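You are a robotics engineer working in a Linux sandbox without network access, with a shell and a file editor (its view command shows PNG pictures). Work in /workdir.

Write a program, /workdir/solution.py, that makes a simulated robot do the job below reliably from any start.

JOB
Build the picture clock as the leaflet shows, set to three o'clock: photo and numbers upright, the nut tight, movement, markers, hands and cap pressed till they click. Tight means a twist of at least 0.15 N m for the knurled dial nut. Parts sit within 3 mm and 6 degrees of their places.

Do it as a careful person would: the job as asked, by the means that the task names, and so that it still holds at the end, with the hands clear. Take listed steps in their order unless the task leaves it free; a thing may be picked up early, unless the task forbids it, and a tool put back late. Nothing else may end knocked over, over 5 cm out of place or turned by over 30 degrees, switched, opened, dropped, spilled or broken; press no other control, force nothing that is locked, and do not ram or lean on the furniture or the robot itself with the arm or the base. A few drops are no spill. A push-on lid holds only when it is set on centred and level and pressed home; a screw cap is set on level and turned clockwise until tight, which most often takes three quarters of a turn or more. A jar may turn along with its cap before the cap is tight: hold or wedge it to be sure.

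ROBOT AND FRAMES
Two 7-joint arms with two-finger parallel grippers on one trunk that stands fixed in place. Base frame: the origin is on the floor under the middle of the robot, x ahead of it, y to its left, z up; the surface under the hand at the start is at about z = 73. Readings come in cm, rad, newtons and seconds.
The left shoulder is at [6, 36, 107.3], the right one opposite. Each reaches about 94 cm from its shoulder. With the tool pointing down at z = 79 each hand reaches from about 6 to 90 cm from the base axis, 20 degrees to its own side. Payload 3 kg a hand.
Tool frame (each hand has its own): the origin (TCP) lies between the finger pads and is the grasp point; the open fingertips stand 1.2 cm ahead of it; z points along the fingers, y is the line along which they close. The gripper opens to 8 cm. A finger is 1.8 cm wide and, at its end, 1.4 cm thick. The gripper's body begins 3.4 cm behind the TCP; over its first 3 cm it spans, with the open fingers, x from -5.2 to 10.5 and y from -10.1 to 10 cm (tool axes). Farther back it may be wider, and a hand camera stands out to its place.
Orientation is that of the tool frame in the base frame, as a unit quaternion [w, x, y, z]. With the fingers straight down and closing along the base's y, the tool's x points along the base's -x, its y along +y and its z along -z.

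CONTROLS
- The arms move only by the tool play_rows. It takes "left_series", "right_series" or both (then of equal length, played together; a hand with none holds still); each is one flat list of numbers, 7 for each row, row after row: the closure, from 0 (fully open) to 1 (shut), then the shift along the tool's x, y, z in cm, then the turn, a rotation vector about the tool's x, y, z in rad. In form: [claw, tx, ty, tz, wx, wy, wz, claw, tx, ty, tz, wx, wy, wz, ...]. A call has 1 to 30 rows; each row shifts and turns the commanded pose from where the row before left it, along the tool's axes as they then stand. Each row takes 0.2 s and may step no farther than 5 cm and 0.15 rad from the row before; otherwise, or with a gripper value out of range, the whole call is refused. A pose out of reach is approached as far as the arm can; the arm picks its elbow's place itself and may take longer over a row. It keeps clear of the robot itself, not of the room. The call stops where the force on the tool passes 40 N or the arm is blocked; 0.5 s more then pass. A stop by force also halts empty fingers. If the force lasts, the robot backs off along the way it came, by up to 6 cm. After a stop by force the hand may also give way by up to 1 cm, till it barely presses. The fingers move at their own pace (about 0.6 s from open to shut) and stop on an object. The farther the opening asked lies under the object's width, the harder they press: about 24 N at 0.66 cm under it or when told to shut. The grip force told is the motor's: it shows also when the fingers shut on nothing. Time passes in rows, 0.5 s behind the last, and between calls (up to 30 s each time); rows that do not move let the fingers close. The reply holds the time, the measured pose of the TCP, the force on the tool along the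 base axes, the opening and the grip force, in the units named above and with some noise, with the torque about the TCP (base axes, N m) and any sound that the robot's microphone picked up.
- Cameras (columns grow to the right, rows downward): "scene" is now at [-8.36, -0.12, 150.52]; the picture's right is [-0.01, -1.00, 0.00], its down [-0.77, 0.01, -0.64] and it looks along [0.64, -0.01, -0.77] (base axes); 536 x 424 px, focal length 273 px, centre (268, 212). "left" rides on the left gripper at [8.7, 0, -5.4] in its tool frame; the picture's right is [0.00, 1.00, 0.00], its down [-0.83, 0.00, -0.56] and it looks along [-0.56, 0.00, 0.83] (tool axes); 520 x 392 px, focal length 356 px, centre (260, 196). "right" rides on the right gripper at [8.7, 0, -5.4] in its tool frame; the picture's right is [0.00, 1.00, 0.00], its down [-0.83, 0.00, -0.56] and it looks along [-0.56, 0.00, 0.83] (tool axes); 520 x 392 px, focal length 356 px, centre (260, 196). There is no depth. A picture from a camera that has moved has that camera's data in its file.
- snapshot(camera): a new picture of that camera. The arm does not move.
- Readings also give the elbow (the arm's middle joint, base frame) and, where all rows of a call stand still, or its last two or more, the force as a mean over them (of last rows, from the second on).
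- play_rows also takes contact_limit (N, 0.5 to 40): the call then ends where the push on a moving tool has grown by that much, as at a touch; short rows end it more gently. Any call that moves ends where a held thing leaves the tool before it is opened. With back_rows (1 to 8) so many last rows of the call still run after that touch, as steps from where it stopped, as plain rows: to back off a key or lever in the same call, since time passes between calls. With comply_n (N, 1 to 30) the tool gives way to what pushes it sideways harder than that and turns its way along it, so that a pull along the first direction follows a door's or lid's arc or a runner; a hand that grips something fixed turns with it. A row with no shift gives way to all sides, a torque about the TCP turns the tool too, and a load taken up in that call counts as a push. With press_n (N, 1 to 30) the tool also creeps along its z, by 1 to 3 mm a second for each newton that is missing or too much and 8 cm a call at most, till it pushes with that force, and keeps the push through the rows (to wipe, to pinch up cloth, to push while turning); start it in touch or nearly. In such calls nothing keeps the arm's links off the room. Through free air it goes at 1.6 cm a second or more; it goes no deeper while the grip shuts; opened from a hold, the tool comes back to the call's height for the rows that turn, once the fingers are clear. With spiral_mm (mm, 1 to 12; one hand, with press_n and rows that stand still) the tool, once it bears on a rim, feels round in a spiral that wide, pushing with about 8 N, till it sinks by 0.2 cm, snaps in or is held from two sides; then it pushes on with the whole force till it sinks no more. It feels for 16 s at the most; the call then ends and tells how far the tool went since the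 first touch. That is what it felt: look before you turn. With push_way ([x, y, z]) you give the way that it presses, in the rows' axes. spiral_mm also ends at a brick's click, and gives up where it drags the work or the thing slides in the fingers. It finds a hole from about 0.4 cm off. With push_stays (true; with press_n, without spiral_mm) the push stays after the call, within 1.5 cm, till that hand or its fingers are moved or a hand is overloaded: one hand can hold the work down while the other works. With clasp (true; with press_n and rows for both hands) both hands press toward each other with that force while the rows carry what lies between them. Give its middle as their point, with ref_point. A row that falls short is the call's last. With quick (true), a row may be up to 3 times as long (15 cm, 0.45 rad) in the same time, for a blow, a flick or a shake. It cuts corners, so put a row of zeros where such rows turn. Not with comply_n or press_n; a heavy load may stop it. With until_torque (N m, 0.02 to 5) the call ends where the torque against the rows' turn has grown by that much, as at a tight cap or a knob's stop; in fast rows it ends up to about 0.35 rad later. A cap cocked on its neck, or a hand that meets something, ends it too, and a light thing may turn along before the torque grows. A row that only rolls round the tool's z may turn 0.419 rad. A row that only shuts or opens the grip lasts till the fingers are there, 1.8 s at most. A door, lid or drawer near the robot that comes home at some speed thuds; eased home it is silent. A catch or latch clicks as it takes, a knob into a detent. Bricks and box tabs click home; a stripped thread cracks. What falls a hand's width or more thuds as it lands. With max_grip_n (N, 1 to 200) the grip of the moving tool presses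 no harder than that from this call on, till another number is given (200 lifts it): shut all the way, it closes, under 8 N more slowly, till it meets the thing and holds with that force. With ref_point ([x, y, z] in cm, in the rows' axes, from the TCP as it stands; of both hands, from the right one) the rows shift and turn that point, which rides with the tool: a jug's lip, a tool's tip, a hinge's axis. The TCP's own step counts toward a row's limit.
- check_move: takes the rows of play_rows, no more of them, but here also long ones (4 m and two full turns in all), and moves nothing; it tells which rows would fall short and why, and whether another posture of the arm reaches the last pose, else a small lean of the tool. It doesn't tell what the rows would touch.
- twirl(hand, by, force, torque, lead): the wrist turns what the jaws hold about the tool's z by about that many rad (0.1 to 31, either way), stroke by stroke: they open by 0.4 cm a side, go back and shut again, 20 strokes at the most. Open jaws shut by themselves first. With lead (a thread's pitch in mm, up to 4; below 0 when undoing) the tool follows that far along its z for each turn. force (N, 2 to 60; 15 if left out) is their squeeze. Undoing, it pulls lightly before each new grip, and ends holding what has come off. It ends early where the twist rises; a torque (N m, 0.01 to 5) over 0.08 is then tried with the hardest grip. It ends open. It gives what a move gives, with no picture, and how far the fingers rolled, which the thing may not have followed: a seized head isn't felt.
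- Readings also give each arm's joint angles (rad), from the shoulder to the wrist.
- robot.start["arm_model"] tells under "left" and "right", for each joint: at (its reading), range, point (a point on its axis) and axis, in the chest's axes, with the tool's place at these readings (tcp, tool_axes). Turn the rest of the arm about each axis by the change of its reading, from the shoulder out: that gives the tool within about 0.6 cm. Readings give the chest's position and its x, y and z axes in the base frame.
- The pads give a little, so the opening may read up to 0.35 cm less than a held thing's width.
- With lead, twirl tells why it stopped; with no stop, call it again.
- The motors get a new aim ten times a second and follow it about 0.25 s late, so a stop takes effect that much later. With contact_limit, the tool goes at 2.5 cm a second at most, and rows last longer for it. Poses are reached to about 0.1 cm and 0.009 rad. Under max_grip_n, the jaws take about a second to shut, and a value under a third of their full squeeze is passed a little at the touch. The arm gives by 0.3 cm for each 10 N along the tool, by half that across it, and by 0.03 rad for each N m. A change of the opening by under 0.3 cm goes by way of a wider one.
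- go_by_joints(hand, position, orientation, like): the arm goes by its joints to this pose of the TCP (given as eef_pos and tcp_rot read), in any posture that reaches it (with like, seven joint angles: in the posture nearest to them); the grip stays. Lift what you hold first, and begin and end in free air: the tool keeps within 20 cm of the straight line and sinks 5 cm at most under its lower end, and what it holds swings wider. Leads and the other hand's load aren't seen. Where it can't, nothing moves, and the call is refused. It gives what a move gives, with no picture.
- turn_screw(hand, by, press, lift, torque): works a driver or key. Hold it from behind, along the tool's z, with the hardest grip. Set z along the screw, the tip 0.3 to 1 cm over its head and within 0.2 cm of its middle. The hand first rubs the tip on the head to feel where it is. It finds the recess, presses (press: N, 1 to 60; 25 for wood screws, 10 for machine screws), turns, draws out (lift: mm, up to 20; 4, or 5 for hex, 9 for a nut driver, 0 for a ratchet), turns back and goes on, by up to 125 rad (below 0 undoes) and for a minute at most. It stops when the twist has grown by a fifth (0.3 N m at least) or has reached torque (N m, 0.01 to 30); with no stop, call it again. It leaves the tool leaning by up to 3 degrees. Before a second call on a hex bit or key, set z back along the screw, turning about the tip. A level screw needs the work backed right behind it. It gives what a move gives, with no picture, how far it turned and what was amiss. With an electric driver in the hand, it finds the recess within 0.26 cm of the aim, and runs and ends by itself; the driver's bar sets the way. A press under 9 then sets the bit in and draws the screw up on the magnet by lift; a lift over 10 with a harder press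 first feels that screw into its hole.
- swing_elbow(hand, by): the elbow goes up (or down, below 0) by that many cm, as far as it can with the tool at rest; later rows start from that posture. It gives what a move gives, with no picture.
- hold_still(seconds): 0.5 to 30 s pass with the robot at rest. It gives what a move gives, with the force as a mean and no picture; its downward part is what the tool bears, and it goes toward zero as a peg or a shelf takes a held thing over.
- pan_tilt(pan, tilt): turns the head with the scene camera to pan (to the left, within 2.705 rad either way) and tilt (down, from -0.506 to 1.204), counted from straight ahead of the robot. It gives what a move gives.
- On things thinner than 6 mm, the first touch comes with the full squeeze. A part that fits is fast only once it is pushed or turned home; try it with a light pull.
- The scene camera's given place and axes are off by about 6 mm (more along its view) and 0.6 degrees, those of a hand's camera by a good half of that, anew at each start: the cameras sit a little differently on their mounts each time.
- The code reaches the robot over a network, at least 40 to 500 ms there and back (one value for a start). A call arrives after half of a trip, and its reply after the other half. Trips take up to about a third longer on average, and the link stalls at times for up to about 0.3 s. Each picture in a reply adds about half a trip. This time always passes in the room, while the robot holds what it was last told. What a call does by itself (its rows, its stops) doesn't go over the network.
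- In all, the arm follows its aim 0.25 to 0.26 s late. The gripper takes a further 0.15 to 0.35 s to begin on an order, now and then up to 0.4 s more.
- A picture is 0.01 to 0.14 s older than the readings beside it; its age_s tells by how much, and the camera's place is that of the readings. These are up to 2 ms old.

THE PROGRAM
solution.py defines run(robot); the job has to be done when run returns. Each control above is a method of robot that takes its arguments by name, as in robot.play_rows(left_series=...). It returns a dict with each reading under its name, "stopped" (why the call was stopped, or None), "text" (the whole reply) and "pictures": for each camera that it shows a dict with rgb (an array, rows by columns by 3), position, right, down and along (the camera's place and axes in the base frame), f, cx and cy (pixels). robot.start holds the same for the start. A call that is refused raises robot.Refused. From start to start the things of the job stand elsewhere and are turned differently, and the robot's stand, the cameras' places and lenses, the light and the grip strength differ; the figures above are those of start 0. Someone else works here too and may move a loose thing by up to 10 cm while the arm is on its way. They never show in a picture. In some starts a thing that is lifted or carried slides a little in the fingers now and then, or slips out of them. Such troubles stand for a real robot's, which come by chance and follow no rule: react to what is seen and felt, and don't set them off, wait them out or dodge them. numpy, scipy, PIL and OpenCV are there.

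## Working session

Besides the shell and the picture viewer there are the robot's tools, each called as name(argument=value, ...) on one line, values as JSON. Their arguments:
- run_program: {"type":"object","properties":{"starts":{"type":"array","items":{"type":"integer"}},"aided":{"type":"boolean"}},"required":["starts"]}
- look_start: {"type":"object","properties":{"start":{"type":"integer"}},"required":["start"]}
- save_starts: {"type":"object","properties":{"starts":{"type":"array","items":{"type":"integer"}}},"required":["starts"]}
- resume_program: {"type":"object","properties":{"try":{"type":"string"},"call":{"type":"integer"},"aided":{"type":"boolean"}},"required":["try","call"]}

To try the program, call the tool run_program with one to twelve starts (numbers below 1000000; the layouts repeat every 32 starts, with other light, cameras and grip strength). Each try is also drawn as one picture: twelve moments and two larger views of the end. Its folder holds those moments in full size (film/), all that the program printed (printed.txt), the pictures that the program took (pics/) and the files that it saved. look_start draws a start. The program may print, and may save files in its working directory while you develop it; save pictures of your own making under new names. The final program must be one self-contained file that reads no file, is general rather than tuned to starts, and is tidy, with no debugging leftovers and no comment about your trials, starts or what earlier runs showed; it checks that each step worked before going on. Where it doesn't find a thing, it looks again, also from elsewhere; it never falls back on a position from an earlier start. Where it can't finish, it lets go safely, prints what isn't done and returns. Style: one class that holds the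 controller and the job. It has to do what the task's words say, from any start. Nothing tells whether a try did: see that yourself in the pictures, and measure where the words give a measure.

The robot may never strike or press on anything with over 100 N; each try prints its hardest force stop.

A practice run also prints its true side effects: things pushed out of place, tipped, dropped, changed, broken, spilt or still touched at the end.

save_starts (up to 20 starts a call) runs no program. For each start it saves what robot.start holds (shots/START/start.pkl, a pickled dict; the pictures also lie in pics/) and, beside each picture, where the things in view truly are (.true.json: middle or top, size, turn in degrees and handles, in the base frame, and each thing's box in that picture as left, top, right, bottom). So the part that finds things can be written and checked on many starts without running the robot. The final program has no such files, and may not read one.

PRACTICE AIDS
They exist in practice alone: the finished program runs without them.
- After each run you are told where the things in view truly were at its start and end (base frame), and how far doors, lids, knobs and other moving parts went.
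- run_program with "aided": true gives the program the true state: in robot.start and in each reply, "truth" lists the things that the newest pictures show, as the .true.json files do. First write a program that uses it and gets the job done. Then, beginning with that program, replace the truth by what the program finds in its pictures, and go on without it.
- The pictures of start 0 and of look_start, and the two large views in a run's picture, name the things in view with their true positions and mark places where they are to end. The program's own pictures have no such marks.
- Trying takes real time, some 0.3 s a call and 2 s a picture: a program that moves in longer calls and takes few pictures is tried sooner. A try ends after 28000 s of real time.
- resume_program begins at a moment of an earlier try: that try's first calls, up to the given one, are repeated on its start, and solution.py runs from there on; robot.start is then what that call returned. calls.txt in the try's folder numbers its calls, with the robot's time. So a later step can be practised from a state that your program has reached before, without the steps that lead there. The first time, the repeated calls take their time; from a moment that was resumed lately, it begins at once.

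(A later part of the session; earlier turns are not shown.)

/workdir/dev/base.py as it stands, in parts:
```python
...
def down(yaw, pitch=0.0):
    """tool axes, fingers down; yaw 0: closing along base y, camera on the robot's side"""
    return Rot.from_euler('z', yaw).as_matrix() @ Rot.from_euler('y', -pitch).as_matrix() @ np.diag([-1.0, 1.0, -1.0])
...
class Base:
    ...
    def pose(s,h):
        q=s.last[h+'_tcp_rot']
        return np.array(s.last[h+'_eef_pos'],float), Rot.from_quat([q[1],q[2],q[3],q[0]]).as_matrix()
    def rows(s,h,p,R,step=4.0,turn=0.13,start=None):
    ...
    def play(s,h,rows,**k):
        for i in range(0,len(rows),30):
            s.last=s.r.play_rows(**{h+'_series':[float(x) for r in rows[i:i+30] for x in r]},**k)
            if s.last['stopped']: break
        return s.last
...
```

run_program(starts=[0], aided=true)

```text
start 0: the program ran to its end; ended at 119 s after 104 calls; force stops 0; side effects: none; picture: runs/005_start0/film.png
truly, at the start (base frame, cm): square clock case middle [65.3, -3.7, 74.8], turned 97.0 degrees; lake photo dial middle [79.2, -43.1, 73.7], turned 27.0 degrees; clock movement middle [73.4, -24.0, 76.1], turned 45.0 degrees; knurled dial nut middle [52.1, -32.9, 73.4], turned 45.0 degrees; number twelve tile middle [76.4, 20.7, 73.8], turned 66.0 degrees; number three tile middle [47.8, 17.7, 73.8], turned 157.0 degrees; number six tile middle [49.8, 8.1, 73.8], turned -4.0 degrees; number nine tile middle [71.4, 23.8, 73.8], turned -58.0 degrees; round hour stud middle [75.3, 11.2, 73.8], turned -85.0 degrees; round hour stud middle [80.1, 33.6, 73.8], turned -132.0 degrees; round hour stud middle [82.3, 23.0, 73.8], turned -112.0 degrees; round hour stud middle [71.6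, 10.5, 73.8], turned 77.0 degrees; short hour hand middle [63.6, -27.4, 73.4], turned -112.0 degrees; long minute hand middle [40.6, -29.5, 73.4], turned 135.0 degrees; domed center cap middle [58.4, -35.9, 73.6], turned 178.0 degrees; short candle middle [61.0, 39.5, 77.4], turned -90.0 degrees
truly, at the end (base frame, cm): square clock case middle [65.3, -3.7, 74.8], turned 97.0 degrees; lake photo dial middle [79.2, -43.1, 73.7], turned 27.0 degrees; clock movement middle [70.7, -32.3, 76.1], turned 45.0 degrees; knurled dial nut middle [52.1, -32.9, 73.4], turned 45.0 degrees; number twelve tile middle [76.4, 20.7, 73.8], turned 66.0 degrees; number three tile middle [47.8, 17.7, 73.8], turned 157.0 degrees; number six tile middle [49.8, 8.1, 73.8], turned -4.0 degrees; number nine tile middle [71.4, 23.8, 73.8], turned -58.0 degrees; round hour stud middle [75.3, 11.2, 73.8], turned -85.0 degrees; round hour stud middle [80.1, 33.6, 73.8], turned -132.0 degrees; round hour stud middle [82.3, 23.0, 73.8], turned -112.0 degrees; round hour stud middle [71.6, 10.5, 73.8], turned 77.0 degrees; short hour hand middle [63.6, -27.4, 73.4], turned -112.0 degrees; long minute hand middle [40.6, -29.5, 73.4], turned 135.0 degrees; domed center cap middle [58.4, -35.9, 73.6], turned 178.0 degrees; marker rack middle [61.0, 22.5, 73.8], turned -90.0 degrees
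056 F [-0.2, -0.1, 0.3] None t 47.5 []
go right [ 64.71 -27.4   79.16] err [-0.   -0.05 -0.21] 0.0075 F [-0.9, -0.3, 0.0] None t 51.0 []
go right [ 61.81 -27.4   78.99] err [ 0.05  0.1  -0.01] 0.0078 F [0.4, 0.6, 0.1] None t 53.8 []
go right [ 61.84 -27.34  88.  ] err [-0.16  0.19  0.04] 0.0 F [0.2, 0.2, -0.6] None t 56.2 []
go right [ 62.52 -35.9   79.67] err [ 0.14 -0.11  0.06] 0.0066 F [0.6, 0.8, -0.1] None t 58.5 []
go right [ 59.51 -35.9   79.26] err [-0.06  0.06 -0.04] 0.0075 F [0.2, -0.2, -0.4] None t 61.3 []
go right [ 56.61 -35.9   79.09] err [0.12 0.04 0.05] 0.0102 F [0.1, 0.5, -0.3] None t 63.9 []
go right [ 56.74 -35.89  88.  ] err [-0.03  0.01 -0.18] 0.0 F [0.0, -0.7, 1.2] None t 66.2 []
go right [ 56.22 -32.9   79.57] err [ 0.02 -0.02  0.24] 0.002 F [0.3, 0.6, 1.0] None t 68.8 []
go right [ 53.21 -32.9   79.16] err [ 0.03  0.03 -0.04] 0.0082 F [0.1, -0.1, 0.3] None t 71.5 []
go right [ 50.31 -32.9   78.99] err [ 0.05 -0.14  0.12] 0.008 F [0.0, 0.1, 0.1] None t 74.1 []
go right [ 50.37 -33.05  88.  ] err [-0.26  0.02 -0.07] 0.0065 F [-0.1, -0.9, 0.3] None t 76.6 []
go right [ 44.72 -29.5   79.57] err [ 0.11  0.12 -0.09] 0.008 F [0.3, -0.5, 0.0] None t 79.0 []
go right [ 41.71 -29.5   79.16] err [0.11 0.01 0.15] 0.0075 F [0.1, -0.7, 0.1] None t 81.7 []
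go right [ 38.81 -29.5   78.99] err [-0.07 -0.09 -0.1 ] 0.0054 F [0.0, -0.2, 0.2] None t 85.9 []
go right [ 38.75 -29.59  88.  ] err [-0.05  0.15  0.  ] 0.0039 F [0.1, 0.5, 0.8] None t 88.3 []
go right [ 50. -40. 100.] err [-0.03  0.08  0.25] 0.0063 F [0.9, 1.3, -0.3] None t 90.0 []
go left [51.92 17.7  80.17] err [ 0.11 -0.17  0.06] 0.0078 F [1.2, 0.3, 0.7] None t 92.6 []
go left [48.91 17.7  79.76] err [-0.13  0.03 -0.06] 0.0045 F [-0.8, 0.3, -0.2] None t 95.4 []
go left [44.82 17.7  79.91] err [ 0.02 -0.01  0.01] 0.0022 F [-0.2, 0.1, -0.6] None t 98.4 []
go left [44.85 17.72 90.  ] err [-0.11  0.08 -0.13] 0.0047 F [-0.3, 0.1, 0.5] None t 100.8 []
go left [79.41 11.2  81.17] err [-5.4   0.95  1.62] 0.1772 F [-0.3, -0.1, 0.7] None t 103.8 []
go left [75.85 11.2  80.59] err [0.15 0.08 0.08] 0.0082 F [-0.4, 0.3, 1.0] None t 106.4 []
go left [71.41 11.2  80.32] err [ 0.06 -0.05  0.04] 0.0036 F [0.4, -0.4, 0.4] None t 109.3 []
go left [71.46 11.15 90.  ] err [0.06 0.24 0.02] 0.0 F [0.2, -0.4, 0.0] None t 111.7 []
go left [65.04 22.   90.67] err [-0.08 -0.19 -0.23] 0.0074 F [-1.0, -0.5, 0.6] None t 114.8 []
go left [54.87 22.   85.81] err [-0.02  0.05  0.22] 0.0101 F [0.7, 0.5, -0.3] None t 118.0 []
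```

```bash
cd /workdir; python3 -c "
import cv2,numpy as np
d='runs/005_start0/'
L=lambda n:cv2.imread(d+n+'.png')
cv2.imwrite('v/a.png',np.vstack([np.hstack([L(n) for n in r]) for r in [['case0','case1','case4'],['mov0','mov1','mov2'],['pho0','pho1','pho2']]]))
C=lambda n:cv2.resize(L(n)[196-85:196+85,260-130:260+130],None,fx=2,fy=2,interpolation=cv2.INTER_CUBIC)
cv2.imwrite('v/b.png',np.vstack([np.hstack([C(n+str(i)) for i in range(3)]) for n in ['hour','cap','nut','tile','stud']]))
"
```

```text
(no output)
```

View /workdir/v/a.png

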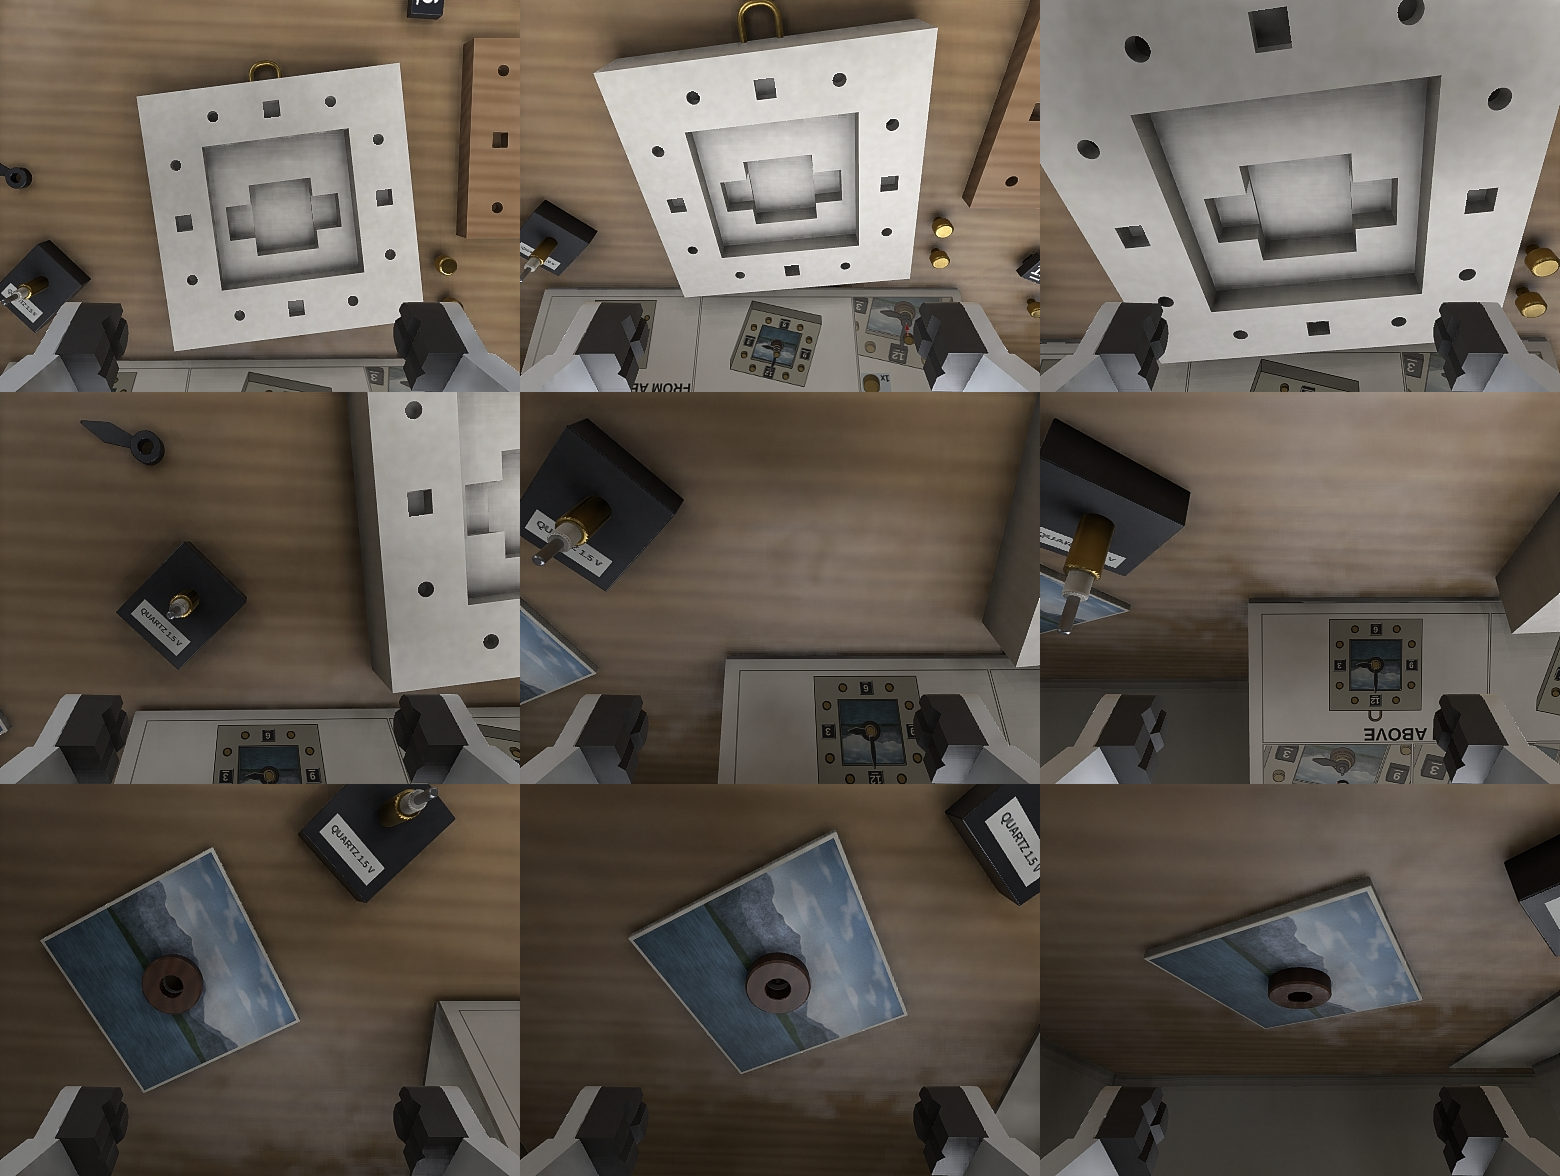

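View /workdir/v/b.png

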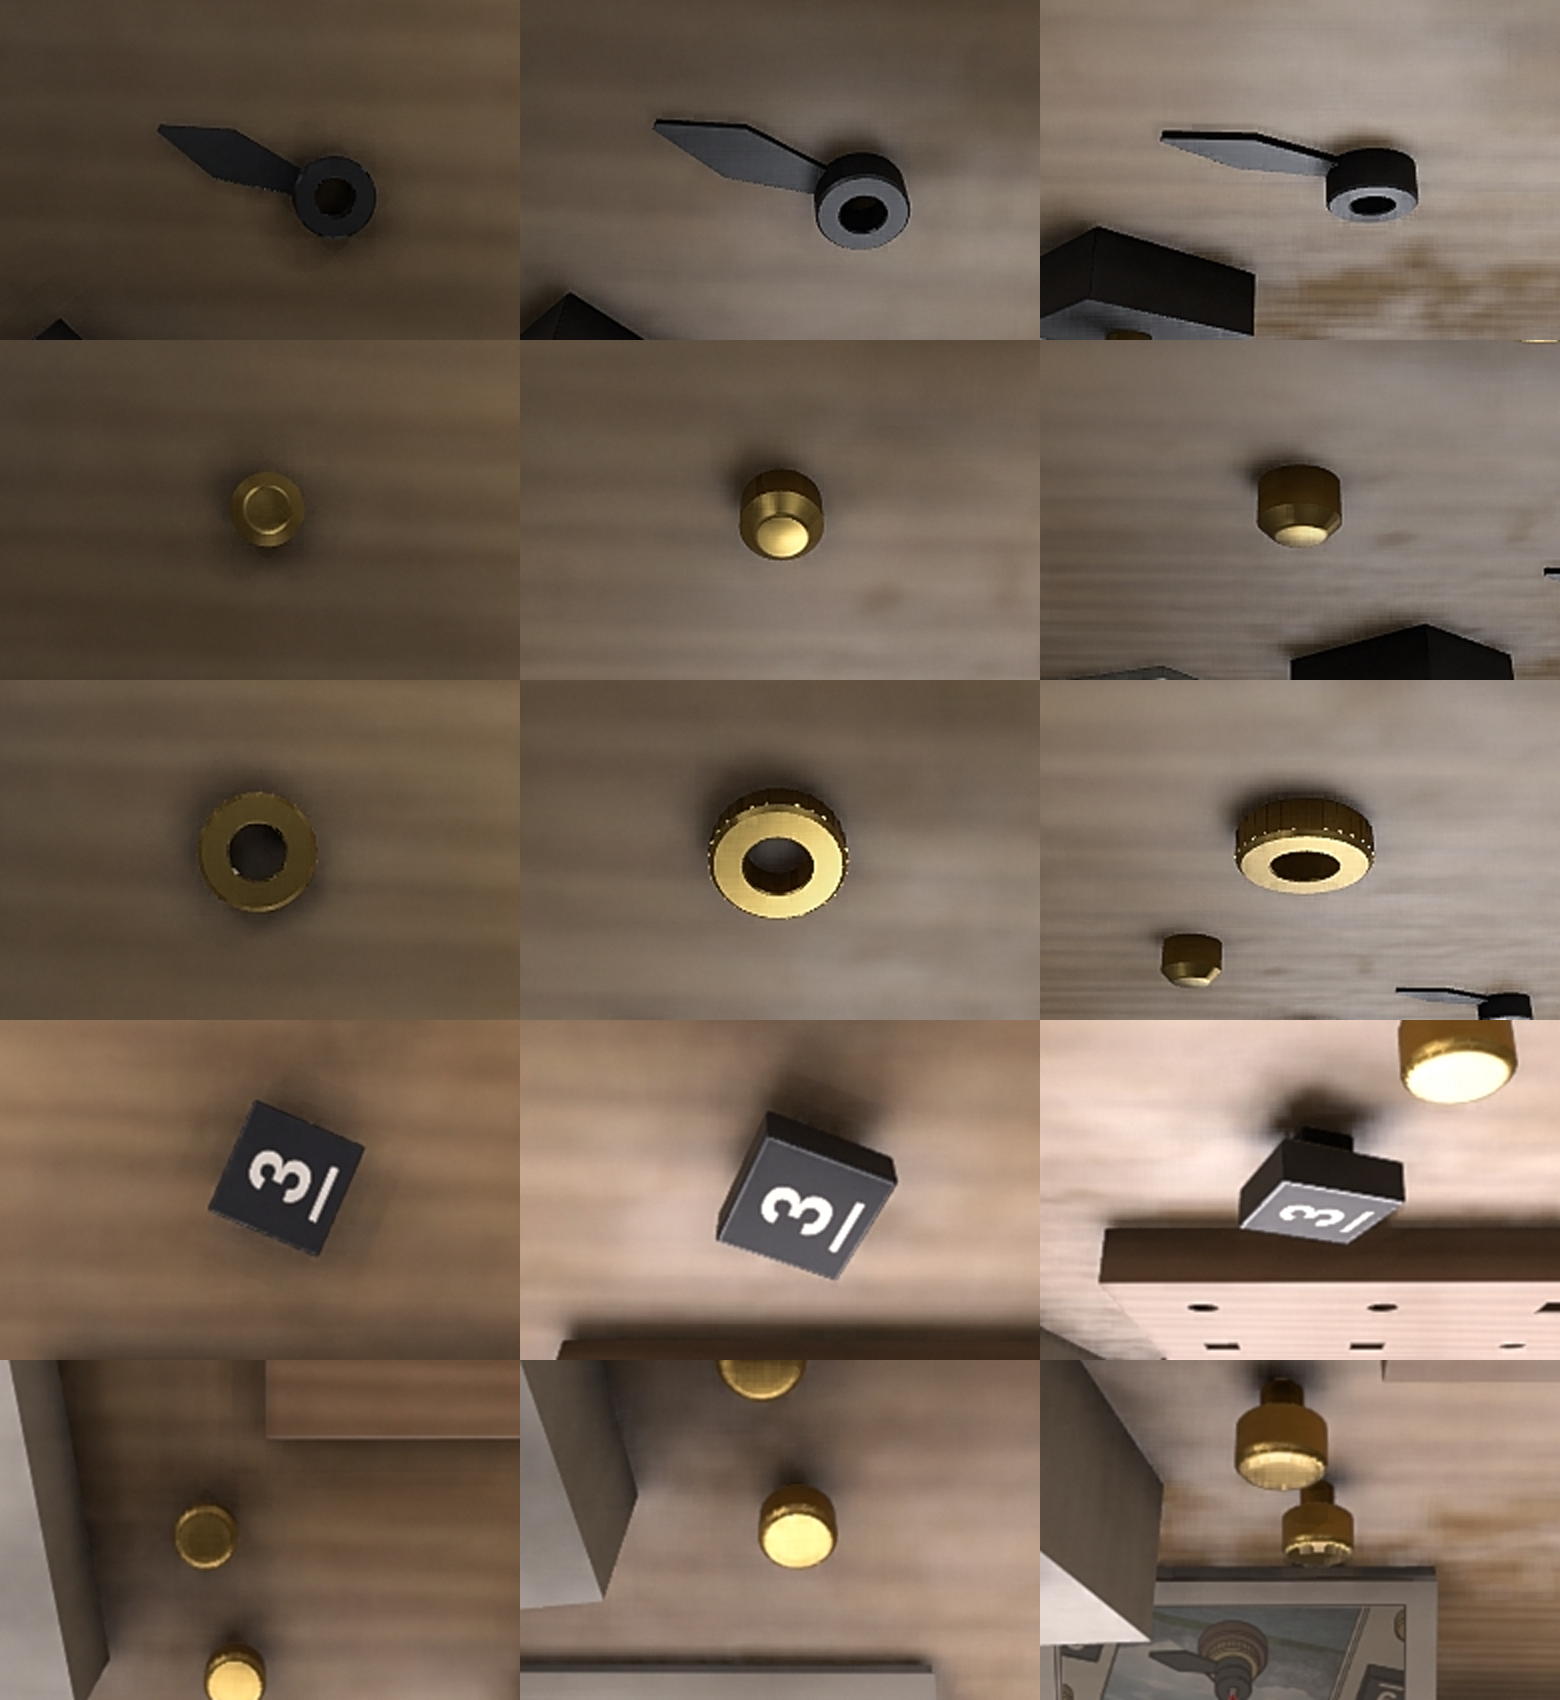

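```bash
cd /workdir; cat > dev/fit0.py <<'E'
import numpy as np, cv2, pickle
from scipy.spatial.transform import Rotation as Rot
from scipy.optimize import least_squares
def load(f):
    d=pickle.load(open(f,'rb')); p=d['pic']
    p['R']=np.array([p['right'],p['down'],p['along']]).T
    u,_,vt=np.linalg.svd(p['R']); p['R']=u@vt
    p['img']=cv2.GaussianBlur(p['rgb'].astype(np.float32),(0,0),0.7); p['read']=d['read']; p['truth']=d['truth']
    return p
def proj(p,X,c):
    R=p['R']@Rot.from_rotvec(c[3:6]).as_matrix(); o=p['position']+p['R']@c[:3]
    Y=(X-o)@R; n=Y[:,:2]/Y[:,2:]
    if len(c)>7: n=n*(1+c[7]*(n**2).sum(1,keepdims=True))
    return n*p['f']*(1+c[6])+[p['cx']-.5,p['cy']-.5]
def edges(p,uv,nrm,K):
    s=np.arange(-K-1,K+1.01,.5)
    P=(uv[:,None]+nrm[:,None]*s[None,:,None]).astype(np.float32)
    v=cv2.remap(p['img'],P[...,0],P[...,1],cv2.INTER_CUBIC,borderMode=cv2.BORDER_REPLICATE)
    g=np.linalg.norm(v[:,2:]-v[:,:-2],axis=2); s=s[1:-1]
    i=np.argmax((g*np.exp(-.5*(s/K)**2))[:,1:-1],1)+1; k=np.arange(len(i))
    a,b,c=g[k,i-1],g[k,i],g[k,i+1]
    d=s[i]+.25*np.clip((a-c)/np.minimum(a-2*b+c,-1e-6),-1,1)
    H,W=p['img'].shape[:2]
    ok=(uv[:,0]>3)&(uv[:,0]<W-4)&(uv[:,1]>3)&(uv[:,1]<H-4)&~((uv[:,1]>296)&(abs(uv[:,0]-260)>125))&(b>5)
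    return uv+nrm*d[:,None],ok
def rect(cx,cy,a,b,z,n):
    t=np.linspace(-.8,.8,n); o=np.ones(n)
    X=np.concatenate([np.c_[cx+a*t,cy+b*o],np.c_[cx+a*t,cy-b*o],np.c_[cx+a*o,cy+b*t],np.c_[cx-a*o,cy+b*t]])
    T=np.repeat([[1,0,0],[1,0,0],[0,1,0],[0,1,0]],n,0)
    return np.c_[X,np.full(len(X),z)],T
def circ(cx,cy,r,z,n):
    t=np.arange(n)*2*np.pi/n
    return np.c_[cx+r*np.cos(t),cy+r*np.sin(t),np.full(n,z)],np.c_[-np.sin(t),np.cos(t),0*t]
def cat(L): return np.concatenate([a for a,b in L]),np.concatenate([b for a,b in L])
def place(XT,x,y,z,yaw):
    R=Rot.from_euler('z',yaw).as_matrix(); return XT[0]@R.T+[x,y,z],XT[1]@R.T
def solve(pics,model,x0,free,Ks,verbose=True):
    x=np.array(x0,float); free=np.array(free)
    for K in Ks:
        obs=[]
        for p in pics:
            X,T,c=model(x,p); uv=proj(p,X,c); t=proj(p,X+.01*T,c)-uv; t/=np.linalg.norm(t,axis=1,keepdims=True); n=t[:,::-1]*[1,-1]
            e,ok=edges(p,uv,n,K); obs.append((e,n,ok))
        def res(z):
            y=x.copy(); y[free]=z; out=[]
            for p,(e,n,ok) in zip(pics,obs):
                X,T,c=model(y,p); out.append((((proj(p,X,c)-e)*n).sum(1))[ok])
            return np.concatenate(out)
        r=least_squares(res,x[free],loss='cauchy',f_scale=max(.3,K/5),x_scale='jac'); x[free]=r.x
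    if verbose: print('med',np.median(abs(r.fun)).round(3),'n',len(r.fun))
    return x
def draw(p,X,c,k=3,box=None):
    im=cv2.resize(p['rgb'][...,::-1],None,fx=k,fy=k,interpolation=cv2.INTER_CUBIC)
    im=np.clip(255*(im/255.)**.7,0,255).astype(np.uint8)
    uv=proj(p,X,c)
    for u,v in uv: cv2.circle(im,(int(round((u+.5)*k-.5)),int(round((v+.5)*k-.5))),1,(0,0,255),-1)
    if box:
        m=((uv.min(0)+uv.max(0))/2*k).astype(int); im=cv2.getRectSubPix(im,(box,box),(int(m[0]),int(m[1])))
    return im
E
cat > dev/fitcase.py <<'E'
from fit0 import *
np.set_printoptions(precision=4,suppress=True,linewidth=150)
pics=[load(f'../runs/005_start0/case{i}.pkl') for i in range(5)]
for p in pics:
    r=p['read']; q=r['right_tcp_rot']; R=Rot.from_quat(q[1:]+q[:1]).as_matrix()
    print(r['right_eef_pos'],R.T@(p['position']-r['right_eef_pos']),R.T@p['R'][:,2],p['age_s'])
def model(x,p):
    a,b,r,s,h,r2=x[12:18]
    L=[rect(0,0,a,a,0,20),rect(0,0,b,b,0,14)]
    for k in range(12):
        t=k*np.pi/6
        L.append(rect(r*np.sin(t),r*np.cos(t),s,s,0,3) if k%3==0 else circ(r2*np.sin(t),r2*np.cos(t),h,0,12))
    return *place(cat(L),*x[8:12]),x[:8]
x=[0]*8+[66.6,-3.54,76.6,np.radians(97)]+[10,5.75,7.8,.65,.42,7.8]
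x=solve(pics,model,x,[0,1,2,3,4,5,8,9,11,13,14,17],[10,8,6,4,3]); print(x)
x=solve(pics,model,x,[0,1,2,3,4,5,8,9,10,11,12,13,14,15,16,17],[3,2,1.5,1.5]); print(x)
np.save('cal0.npy',x[:8])
x=solve(pics,model,x,range(18),[2,1.5,1.5]); print(x)
X,T,c=model(x,pics[4]); cv2.imwrite('../v/a.png',draw(pics[4],X,c,2))
E
cd dev; time python3 fitcase.py
```

```text
Traceback (most recent call last):
  File "/workdir/dev/fitcase.py", line 5, in <module>
    r=p['read']; q=r['right_tcp_rot']; R=Rot.from_quat(q[1:]+q[:1]).as_matrix()
                   ~^^^^^^^^^^^^^^^^^
KeyError: 'right_tcp_rot'

real	0m1.496s
user	0m1.099s
sys	0m0.246s
```

```bash
cd /workdir/dev; python3 -c "
import pickle
d=pickle.load(open('../runs/005_start0/case0.pkl','rb')); print({k:v for k,v in d['read'].items() if k!='truth'}); print({k:v for k,v in d['pic'].items() if k!='rgb'})"; sed -i '4,6d' fitcase.py; time python3 fitcase.py
```

```text
{'stopped': None, 'text': 'taken', 'taken': ''}
{'position': array([ 63.68,  -5.56, 103.77]), 'right': array([4.0e-04, 1.0e+00, 1.4e-03]), 'down': array([ 9.974e-01, -5.000e-04,  7.130e-02]), 'along': array([ 0.0713,  0.0014, -0.9974]), 'f': 356.2, 'cx': 260.0, 'cy': 196.0, 'age_s': 0.025}
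med 0.205 n 1062
[-0.1398 -0.0163 -0.1803  0.0042  0.0078  0.0014  0.      0.     66.6323 -3.5754 76.6     1.6976 10.      5.6325  7.7957  0.65    0.42    6.9321]
med 0.124 n 1013
[-0.1465  0.0169 -0.2067  0.0046  0.0081 -0.0002  0.      0.     66.6357 -3.5753 76.6457  1.6993  9.9954  5.629   7.7913  0.6176  0.7015  7.2092]
med 0.118 n 1010
[-0.1505  0.0161 -0.1839  0.0045  0.0083 -0.0006  0.0021 -0.0042 66.635  -3.576  76.6437  1.6997  9.9749  5.6139  7.7727  0.6168  0.7245  7.213 ]
real	0m18.731s
user	0m27.385s
sys	0m0.180s
```

```bash
cd /workdir/dev; export OMP_NUM_THREADS=1 OPENBLAS_NUM_THREADS=1; cat >> fit0.py <<'E'
def ortho(p,c,x,y,z,yaw,half,res):
    g=np.arange(-half,half+res/2,res); U,V=np.meshgrid(g,-g)
    X,_=place((np.c_[U.ravel(),V.ravel(),0*U.ravel()],np.zeros((1,3))),x,y,z,yaw)
    uv=proj(p,X,c).astype(np.float32).reshape(*U.shape,2)
    return cv2.remap(p['rgb'][...,::-1],uv[...,0],uv[...,1],cv2.INTER_CUBIC)
def grid(im,half,res,step=1):
    im=np.clip(255*(im/255.)**.8,0,255).astype(np.uint8); o=im.copy()
    for v in np.arange(-np.floor(half/step)*step,half,step):
        k=int(round((v+half)/res)); col=(0,0,255) if abs(v)<1e-6 else (255,120,0); o[k,:]=col; o[:,k]=col
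    return cv2.addWeighted(im,.7,o,.3,0)
E
python3 - <<'E'
from fit0 import *
c=np.load('cal0.npy'); p=load('../runs/005_start0/case0.pkl')
a=ortho(p,c,66.6357,-3.5753,76.6457,1.6993,13,.03)
g=cv2.cvtColor(a,cv2.COLOR_BGR2GRAY)
m=(g<cv2.medianBlur(g,151)*.75).astype(np.uint8)
n,l,st,ce=cv2.connectedComponentsWithStats(m)
for s,k in zip(st,ce):
    u,v=k[0]*.03-13,13-k[1]*.03
    if 200<s[4]<3000 and 6<max(abs(u),abs(v))<9: print(round(u,2),round(v,2),s[2]*.03,s[3]*.03)
cv2.imwrite('../v/a.png',grid(a,13,.03))
E
```

```text
0.01 7.78 1.29 1.29
-4.49 7.78 0.84 0.87
4.5 7.78 0.87 0.84
-7.79 4.49 0.84 0.84
7.8 4.49 0.84 0.87
-7.78 0.01 1.29 1.29
7.8 -0.01 1.29 1.29
-7.79 -4.49 0.87 0.84
7.79 -4.5 0.87 0.87
-0.0 -7.79 1.29 1.3199999999999998
-4.5 -7.79 0.87 0.8999999999999999
4.49 -7.79 0.8099999999999999 0.87
```

View /workdir/v/a.png

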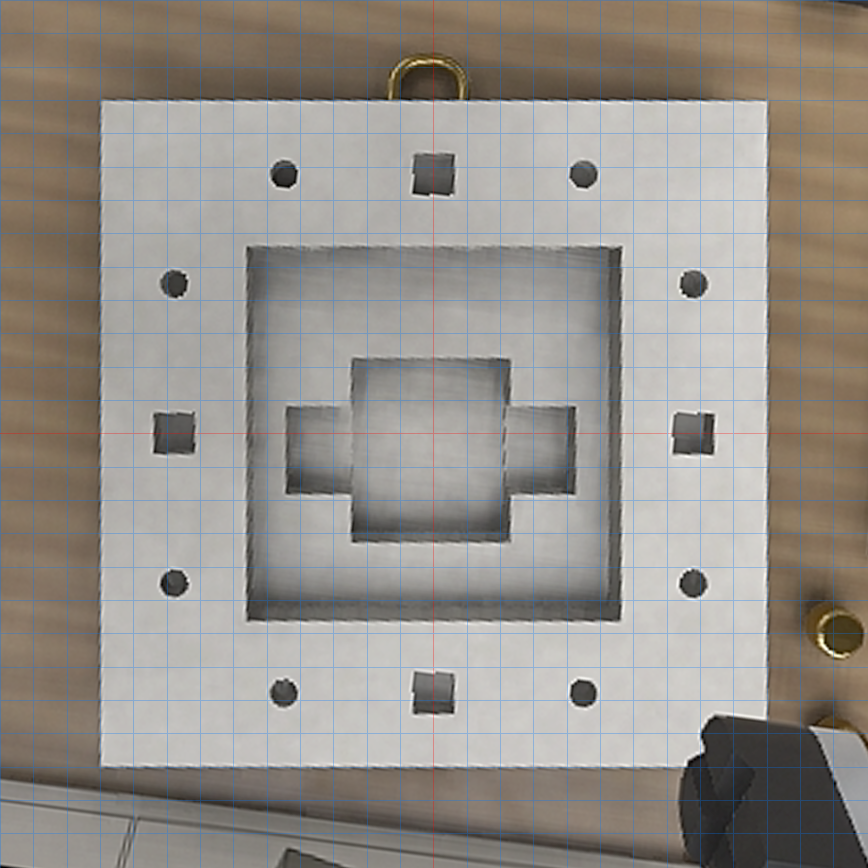

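```bash
cd /workdir/dev; export OMP_NUM_THREADS=1 OPENBLAS_NUM_THREADS=1; cat > fitcase.py <<'E'
from fit0 import *
np.set_printoptions(precision=4,suppress=True,linewidth=150)
pics=[load(f'../runs/005_start0/case{i}.pkl') for i in range(5)]
def model(x,p):
    a,b,r,s,h,r2=x[12:18]
    L=[rect(0,0,a,a,0,20),rect(0,0,b,b,0,14)]
    for u,v in [(0,1),(1,0),(0,-1),(-1,0)]:
        L.append(rect(r*u,r*v,s,s,0,3))
        for k in (1,-1): L.append(circ(r*u+k*r2*v,r*v+k*r2*u,h,0,12))
    return *place(cat(L),*x[8:12]),x[:8]
x=list(np.load('cal0.npy'))+[66.6357,-3.5753,76.6,1.6993]+[10,5.63,7.8,.63,.42,4.5]
x=solve(pics,model,x,[0,1,2,3,4,5,8,9,10,11,12,13,14,15,16,17],[3,2,1.5,1.5]); print(x)
np.save('cal0.npy',x[:8]); pose=x[8:12].copy(); c=x[:8].copy()
print(solve(pics,model,x,range(18),[2,1.5,1.5]))
def seg(a,b,n=10):
    t=np.linspace(.12,.88,n)[:,None]; a=np.array(a,float);b=np.array(b,float); return a+(b-a)*t,np.tile((b-a)/np.linalg.norm(b-a),(n,1))
def m2(x,p):
    z,a,y0,y1,nx,n0,n1=x[:7]
    L=[seg([-a,y0,z],[a,y0,z]),seg([-a,y1,z],[a,y1,z])]
    for k in (1,-1):
        L+=[seg([k*a,y0,z],[k*a,n0,z],4),seg([k*a,y1,z],[k*a,n1,z],4),seg([k*nx,n0,z],[k*nx,n1,z],6),seg([k*a,n0,z],[k*nx,n0,z],5),seg([k*a,n1,z],[k*nx,n1,z],5)]
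    return *place(cat(L),*pose),c
x=solve(pics,m2,[-1.6,2.53,-3.33,2.53,4.6,-1.8,1.0],range(7),[5,4,3,2,1.5]); print(x)
ims=[]
for p in (pics[4],pics[2]):
    X,T,_=m2(x,p)
    y=x.copy(); y[0]=-3.3; X2=m2(y,p)[0][:20]; y[0]=-2.6; X3=m2(y,p)[0][40:]
    ims.append(draw(p,np.r_[X,X2,X3],c,4 if p is pics[4] else 5.5,850)[100:750])
cv2.imwrite('../v/a.png',np.hstack(ims))
E
time python3 fitcase.py
```

```text
med 0.121 n 1341
[-0.1455  0.0139 -0.2085  0.0045  0.0081 -0.0004  0.      0.     66.6355 -3.575  76.6461  1.6994  9.996   5.6296  7.7912  0.618   0.4109  4.4942]
med 0.119 n 1341
[-0.1487  0.0131 -0.1892  0.0044  0.0082 -0.0007  0.002  -0.0033 66.6346 -3.5758 76.6437  1.6999  9.976   5.6153  7.7742  0.6167  0.4104  4.4846]
med 0.105 n 340
[-1.5001  2.523  -3.6199  2.2236  4.5894 -2.0927  0.6922]
real	0m9.062s
user	0m8.376s
sys	0m0.699s
```

View /workdir/v/a.png

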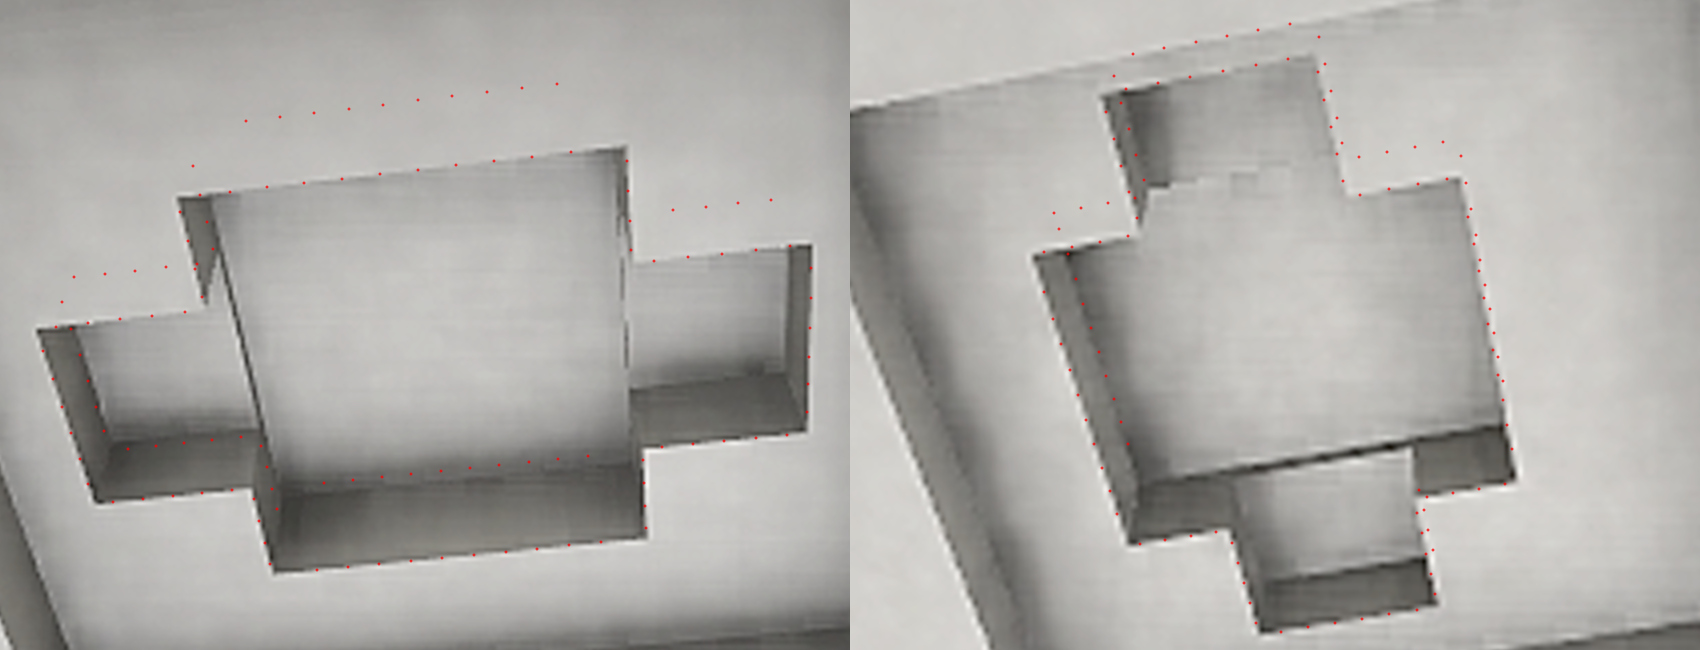

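```bash
cd /workdir/dev; export OMP_NUM_THREADS=1 OPENBLAS_NUM_THREADS=1; cat > fitparts.py <<'E'
from fit0 import *
np.set_printoptions(precision=3,suppress=True,linewidth=150)
c=np.load('cal0.npy'); c[2]+=0.04
D='../runs/005_start0/'
def side(p,c,x,y,z,half,res):
    """picture on the upright plane through (x,y) that faces the camera"""
    d=np.array([x,y])-p['position'][:2]; d/=np.linalg.norm(d)
    g=np.arange(-half,half+res/2,res); U,V=np.meshgrid(g,-g)
    X=np.c_[x+U.ravel()*d[1],y-U.ravel()*d[0],z+V.ravel()]
    uv=proj(p,X,c).astype(np.float32).reshape(*U.shape,2)
    return cv2.remap(p['rgb'][...,::-1],uv[...,0],uv[...,1],cv2.INTER_CUBIC)
def arc(p,x,y,r,z,part,n=24):
    X,T=circ(x,y,r,z,n)
    if part=='all': return X,T
    d=p['position'][:2]-[x,y]; a=np.arctan2(d[1],d[0])+(0 if part=='near' else np.pi)
    t=a+np.linspace(-1.1,1.1,n//2)
    return np.c_[x+r*np.cos(t),y+r*np.sin(t),np.full(len(t),z)],np.c_[-np.sin(t),np.cos(t),0*t]
def run(name,views,xy,rings,Ks=[6,4,3,2,1.5],cc=c,k=5,box=420):
    pics=[load(D+f'{name}{i}.pkl') for i in views]
    def m(x,p):
        return *cat([arc(p,x[0],x[1],x[2+2*i],73+x[3+2*i],r[2]) for i,r in enumerate(rings)]),cc
    x=list(xy)+[v for r in rings for v in r[:2]]
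    x=solve(pics,m,x,[0,1],Ks[:3],False); x=solve(pics,m,x,range(len(x)),Ks[2:]); print(name,x)
    X,T,_=m(x,pics[-1]); return draw(pics[-1],X,cc,k,box)
o=[run('nut',[0,1,2],[52.1,-32.9],[(1.22,.8,'all'),(.6,.8,'all'),(1.3,0,'near')]),
 run('cap',[1,2],[58.4,-35.9],[(.5,1.15,'all'),(.8,.8,'near'),(.8,0,'near')]),
 run('pho',[0,1,2],[79.2,-43.1],[(1.5,1.4,'all'),(.6,1.4,'all'),(1.5,.4,'near')]),
 run('hour',[0,1,2],[64.2,-25.9],[(.85,.8,'all'),(.42,.8,'all'),(.9,0,'near')])]
o2=[run('min',[0,1,2],[42.5,-27.6],[(.85,.8,'all'),(.3,.8,'all'),(.9,0,'near')],[20,12,4,3,2,1.5])]
p=load(D+'mov2.pkl'); o2.append(cv2.resize(grid(side(p,c,70.2,-32.8,76.5,3.5,.01),3.5,.01,.5),(420,420)))
cl=np.zeros(8)
p=load(D+'stud2.pkl'); o2.append(cv2.resize(grid(side(p,cl,75.3,11.2,74,1.5,.005),1.5,.005,.5),(420,420)))
p=load(D+'tile2.pkl'); o2.append(cv2.resize(grid(side(p,cl,47.8,17.7,74,2,.005),2,.005,.5),(420,420)))
cv2.imwrite('../v/a.png',np.vstack([np.hstack(o),np.hstack(o2)]))
E
time python3 fitparts.py
```

```text
med 0.235 n 176
nut [ 52.169 -33.01    1.203   0.745   0.658   0.744   1.279  -0.002]
med 0.156 n 94
cap [ 58.541 -35.949   0.459   1.034   0.835   0.754   0.819  -0.052]
med 0.206 n 177
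pho [ 79.222 -43.206   1.603   1.4     0.67    1.391   1.681   0.506]
med 0.259 n 180
hour [ 64.219 -25.994   0.862   0.82    0.451   0.812   0.892   0.013]
med 0.226 n 179
min [ 42.542 -27.723   0.878   0.775   0.247   0.77    0.896  -0.03 ]
real	0m8.978s
user	0m7.587s
sys	0m1.343s
```

View /workdir/v/a.png

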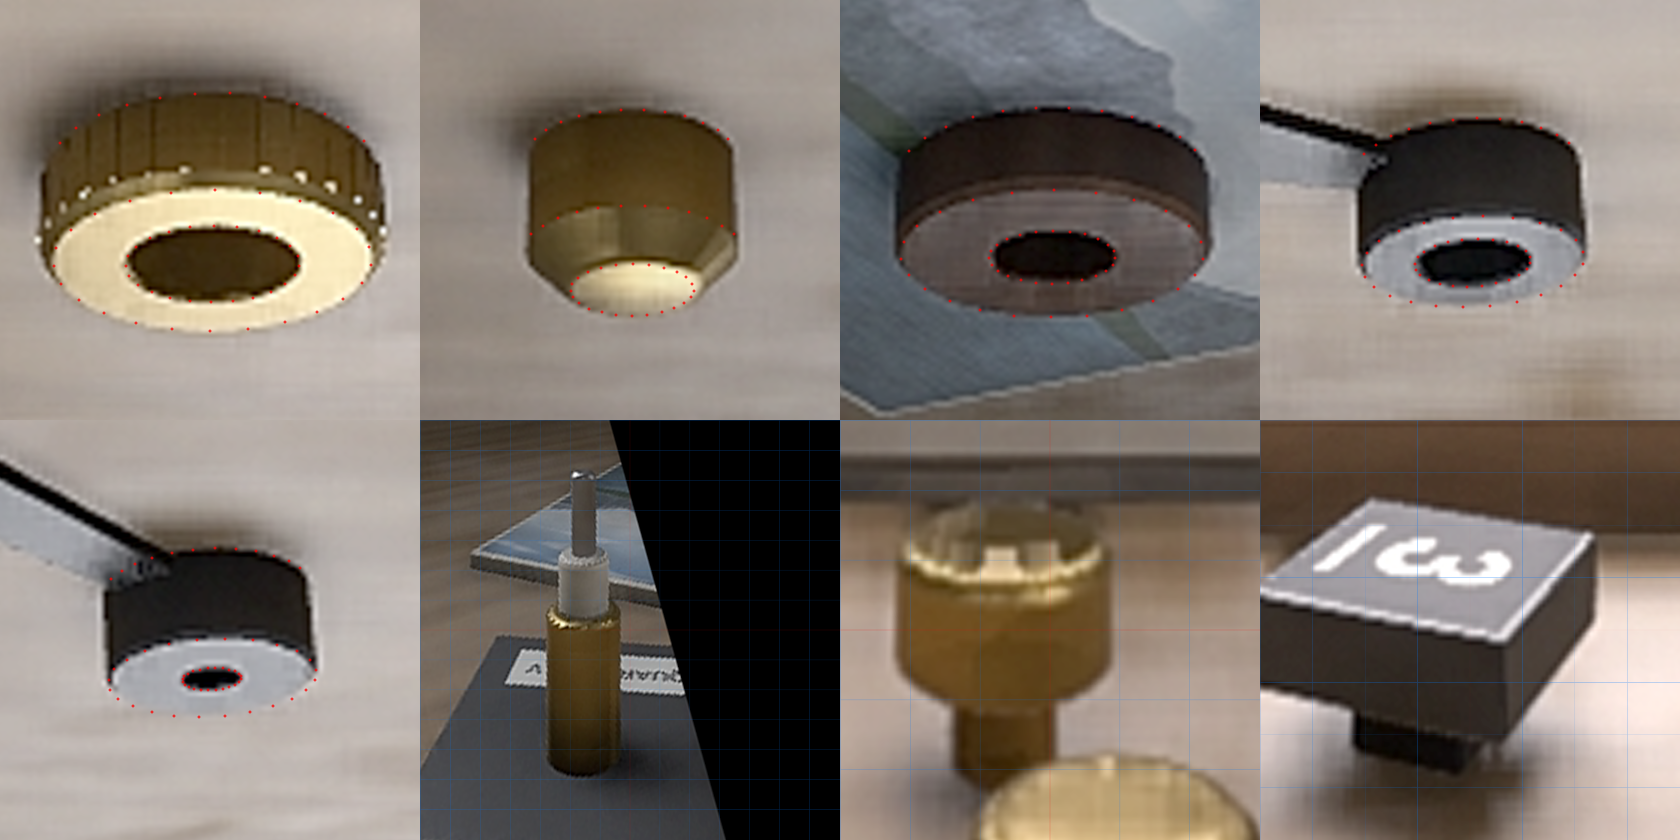

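```bash
cd /workdir; cat dev/base.py - > solution.py <<'E'
import time
def run(robot):
    b=Base(robot); h='right'
    def show(tag,p,R):
        q,Q=b.pose(h); print(tag,np.round(q-p,2),np.round(Rot.from_matrix(Q@R.T).as_rotvec(),4),b.last['t'],b.last[h+'_contact_force'])
    for p,y in [([60,-20,85],0),([66,-3,84],1.2),([50,-30,84],-1.5)]:
        p=np.array(p,float); R=down(y)
        b.play(h,b.rows(h,p,R)); show('move',p,R)
        for i in range(2):
            b.last=robot.hold_still(seconds=0.5); show('hold',p,R)
        b.play(h,[[0]*7]); show('zero',p,R)
        for i in range(3):
            b.play(h,b.rows(h,p,R)); show('corr',p,R)
        for i in range(3):
            b.play(h,[[0,.03,0,0,0,0,0]]); show('x.03',p,R)
        for i in range(2):
            b.play(h,[[0,0,0,1,0,0,0]]); show('z1',p,R)
    print(b.last.keys())
    print(robot.check_move(right_series=[0,-45,0,0,0,0,0]))
E
```

```text
(no output)
```

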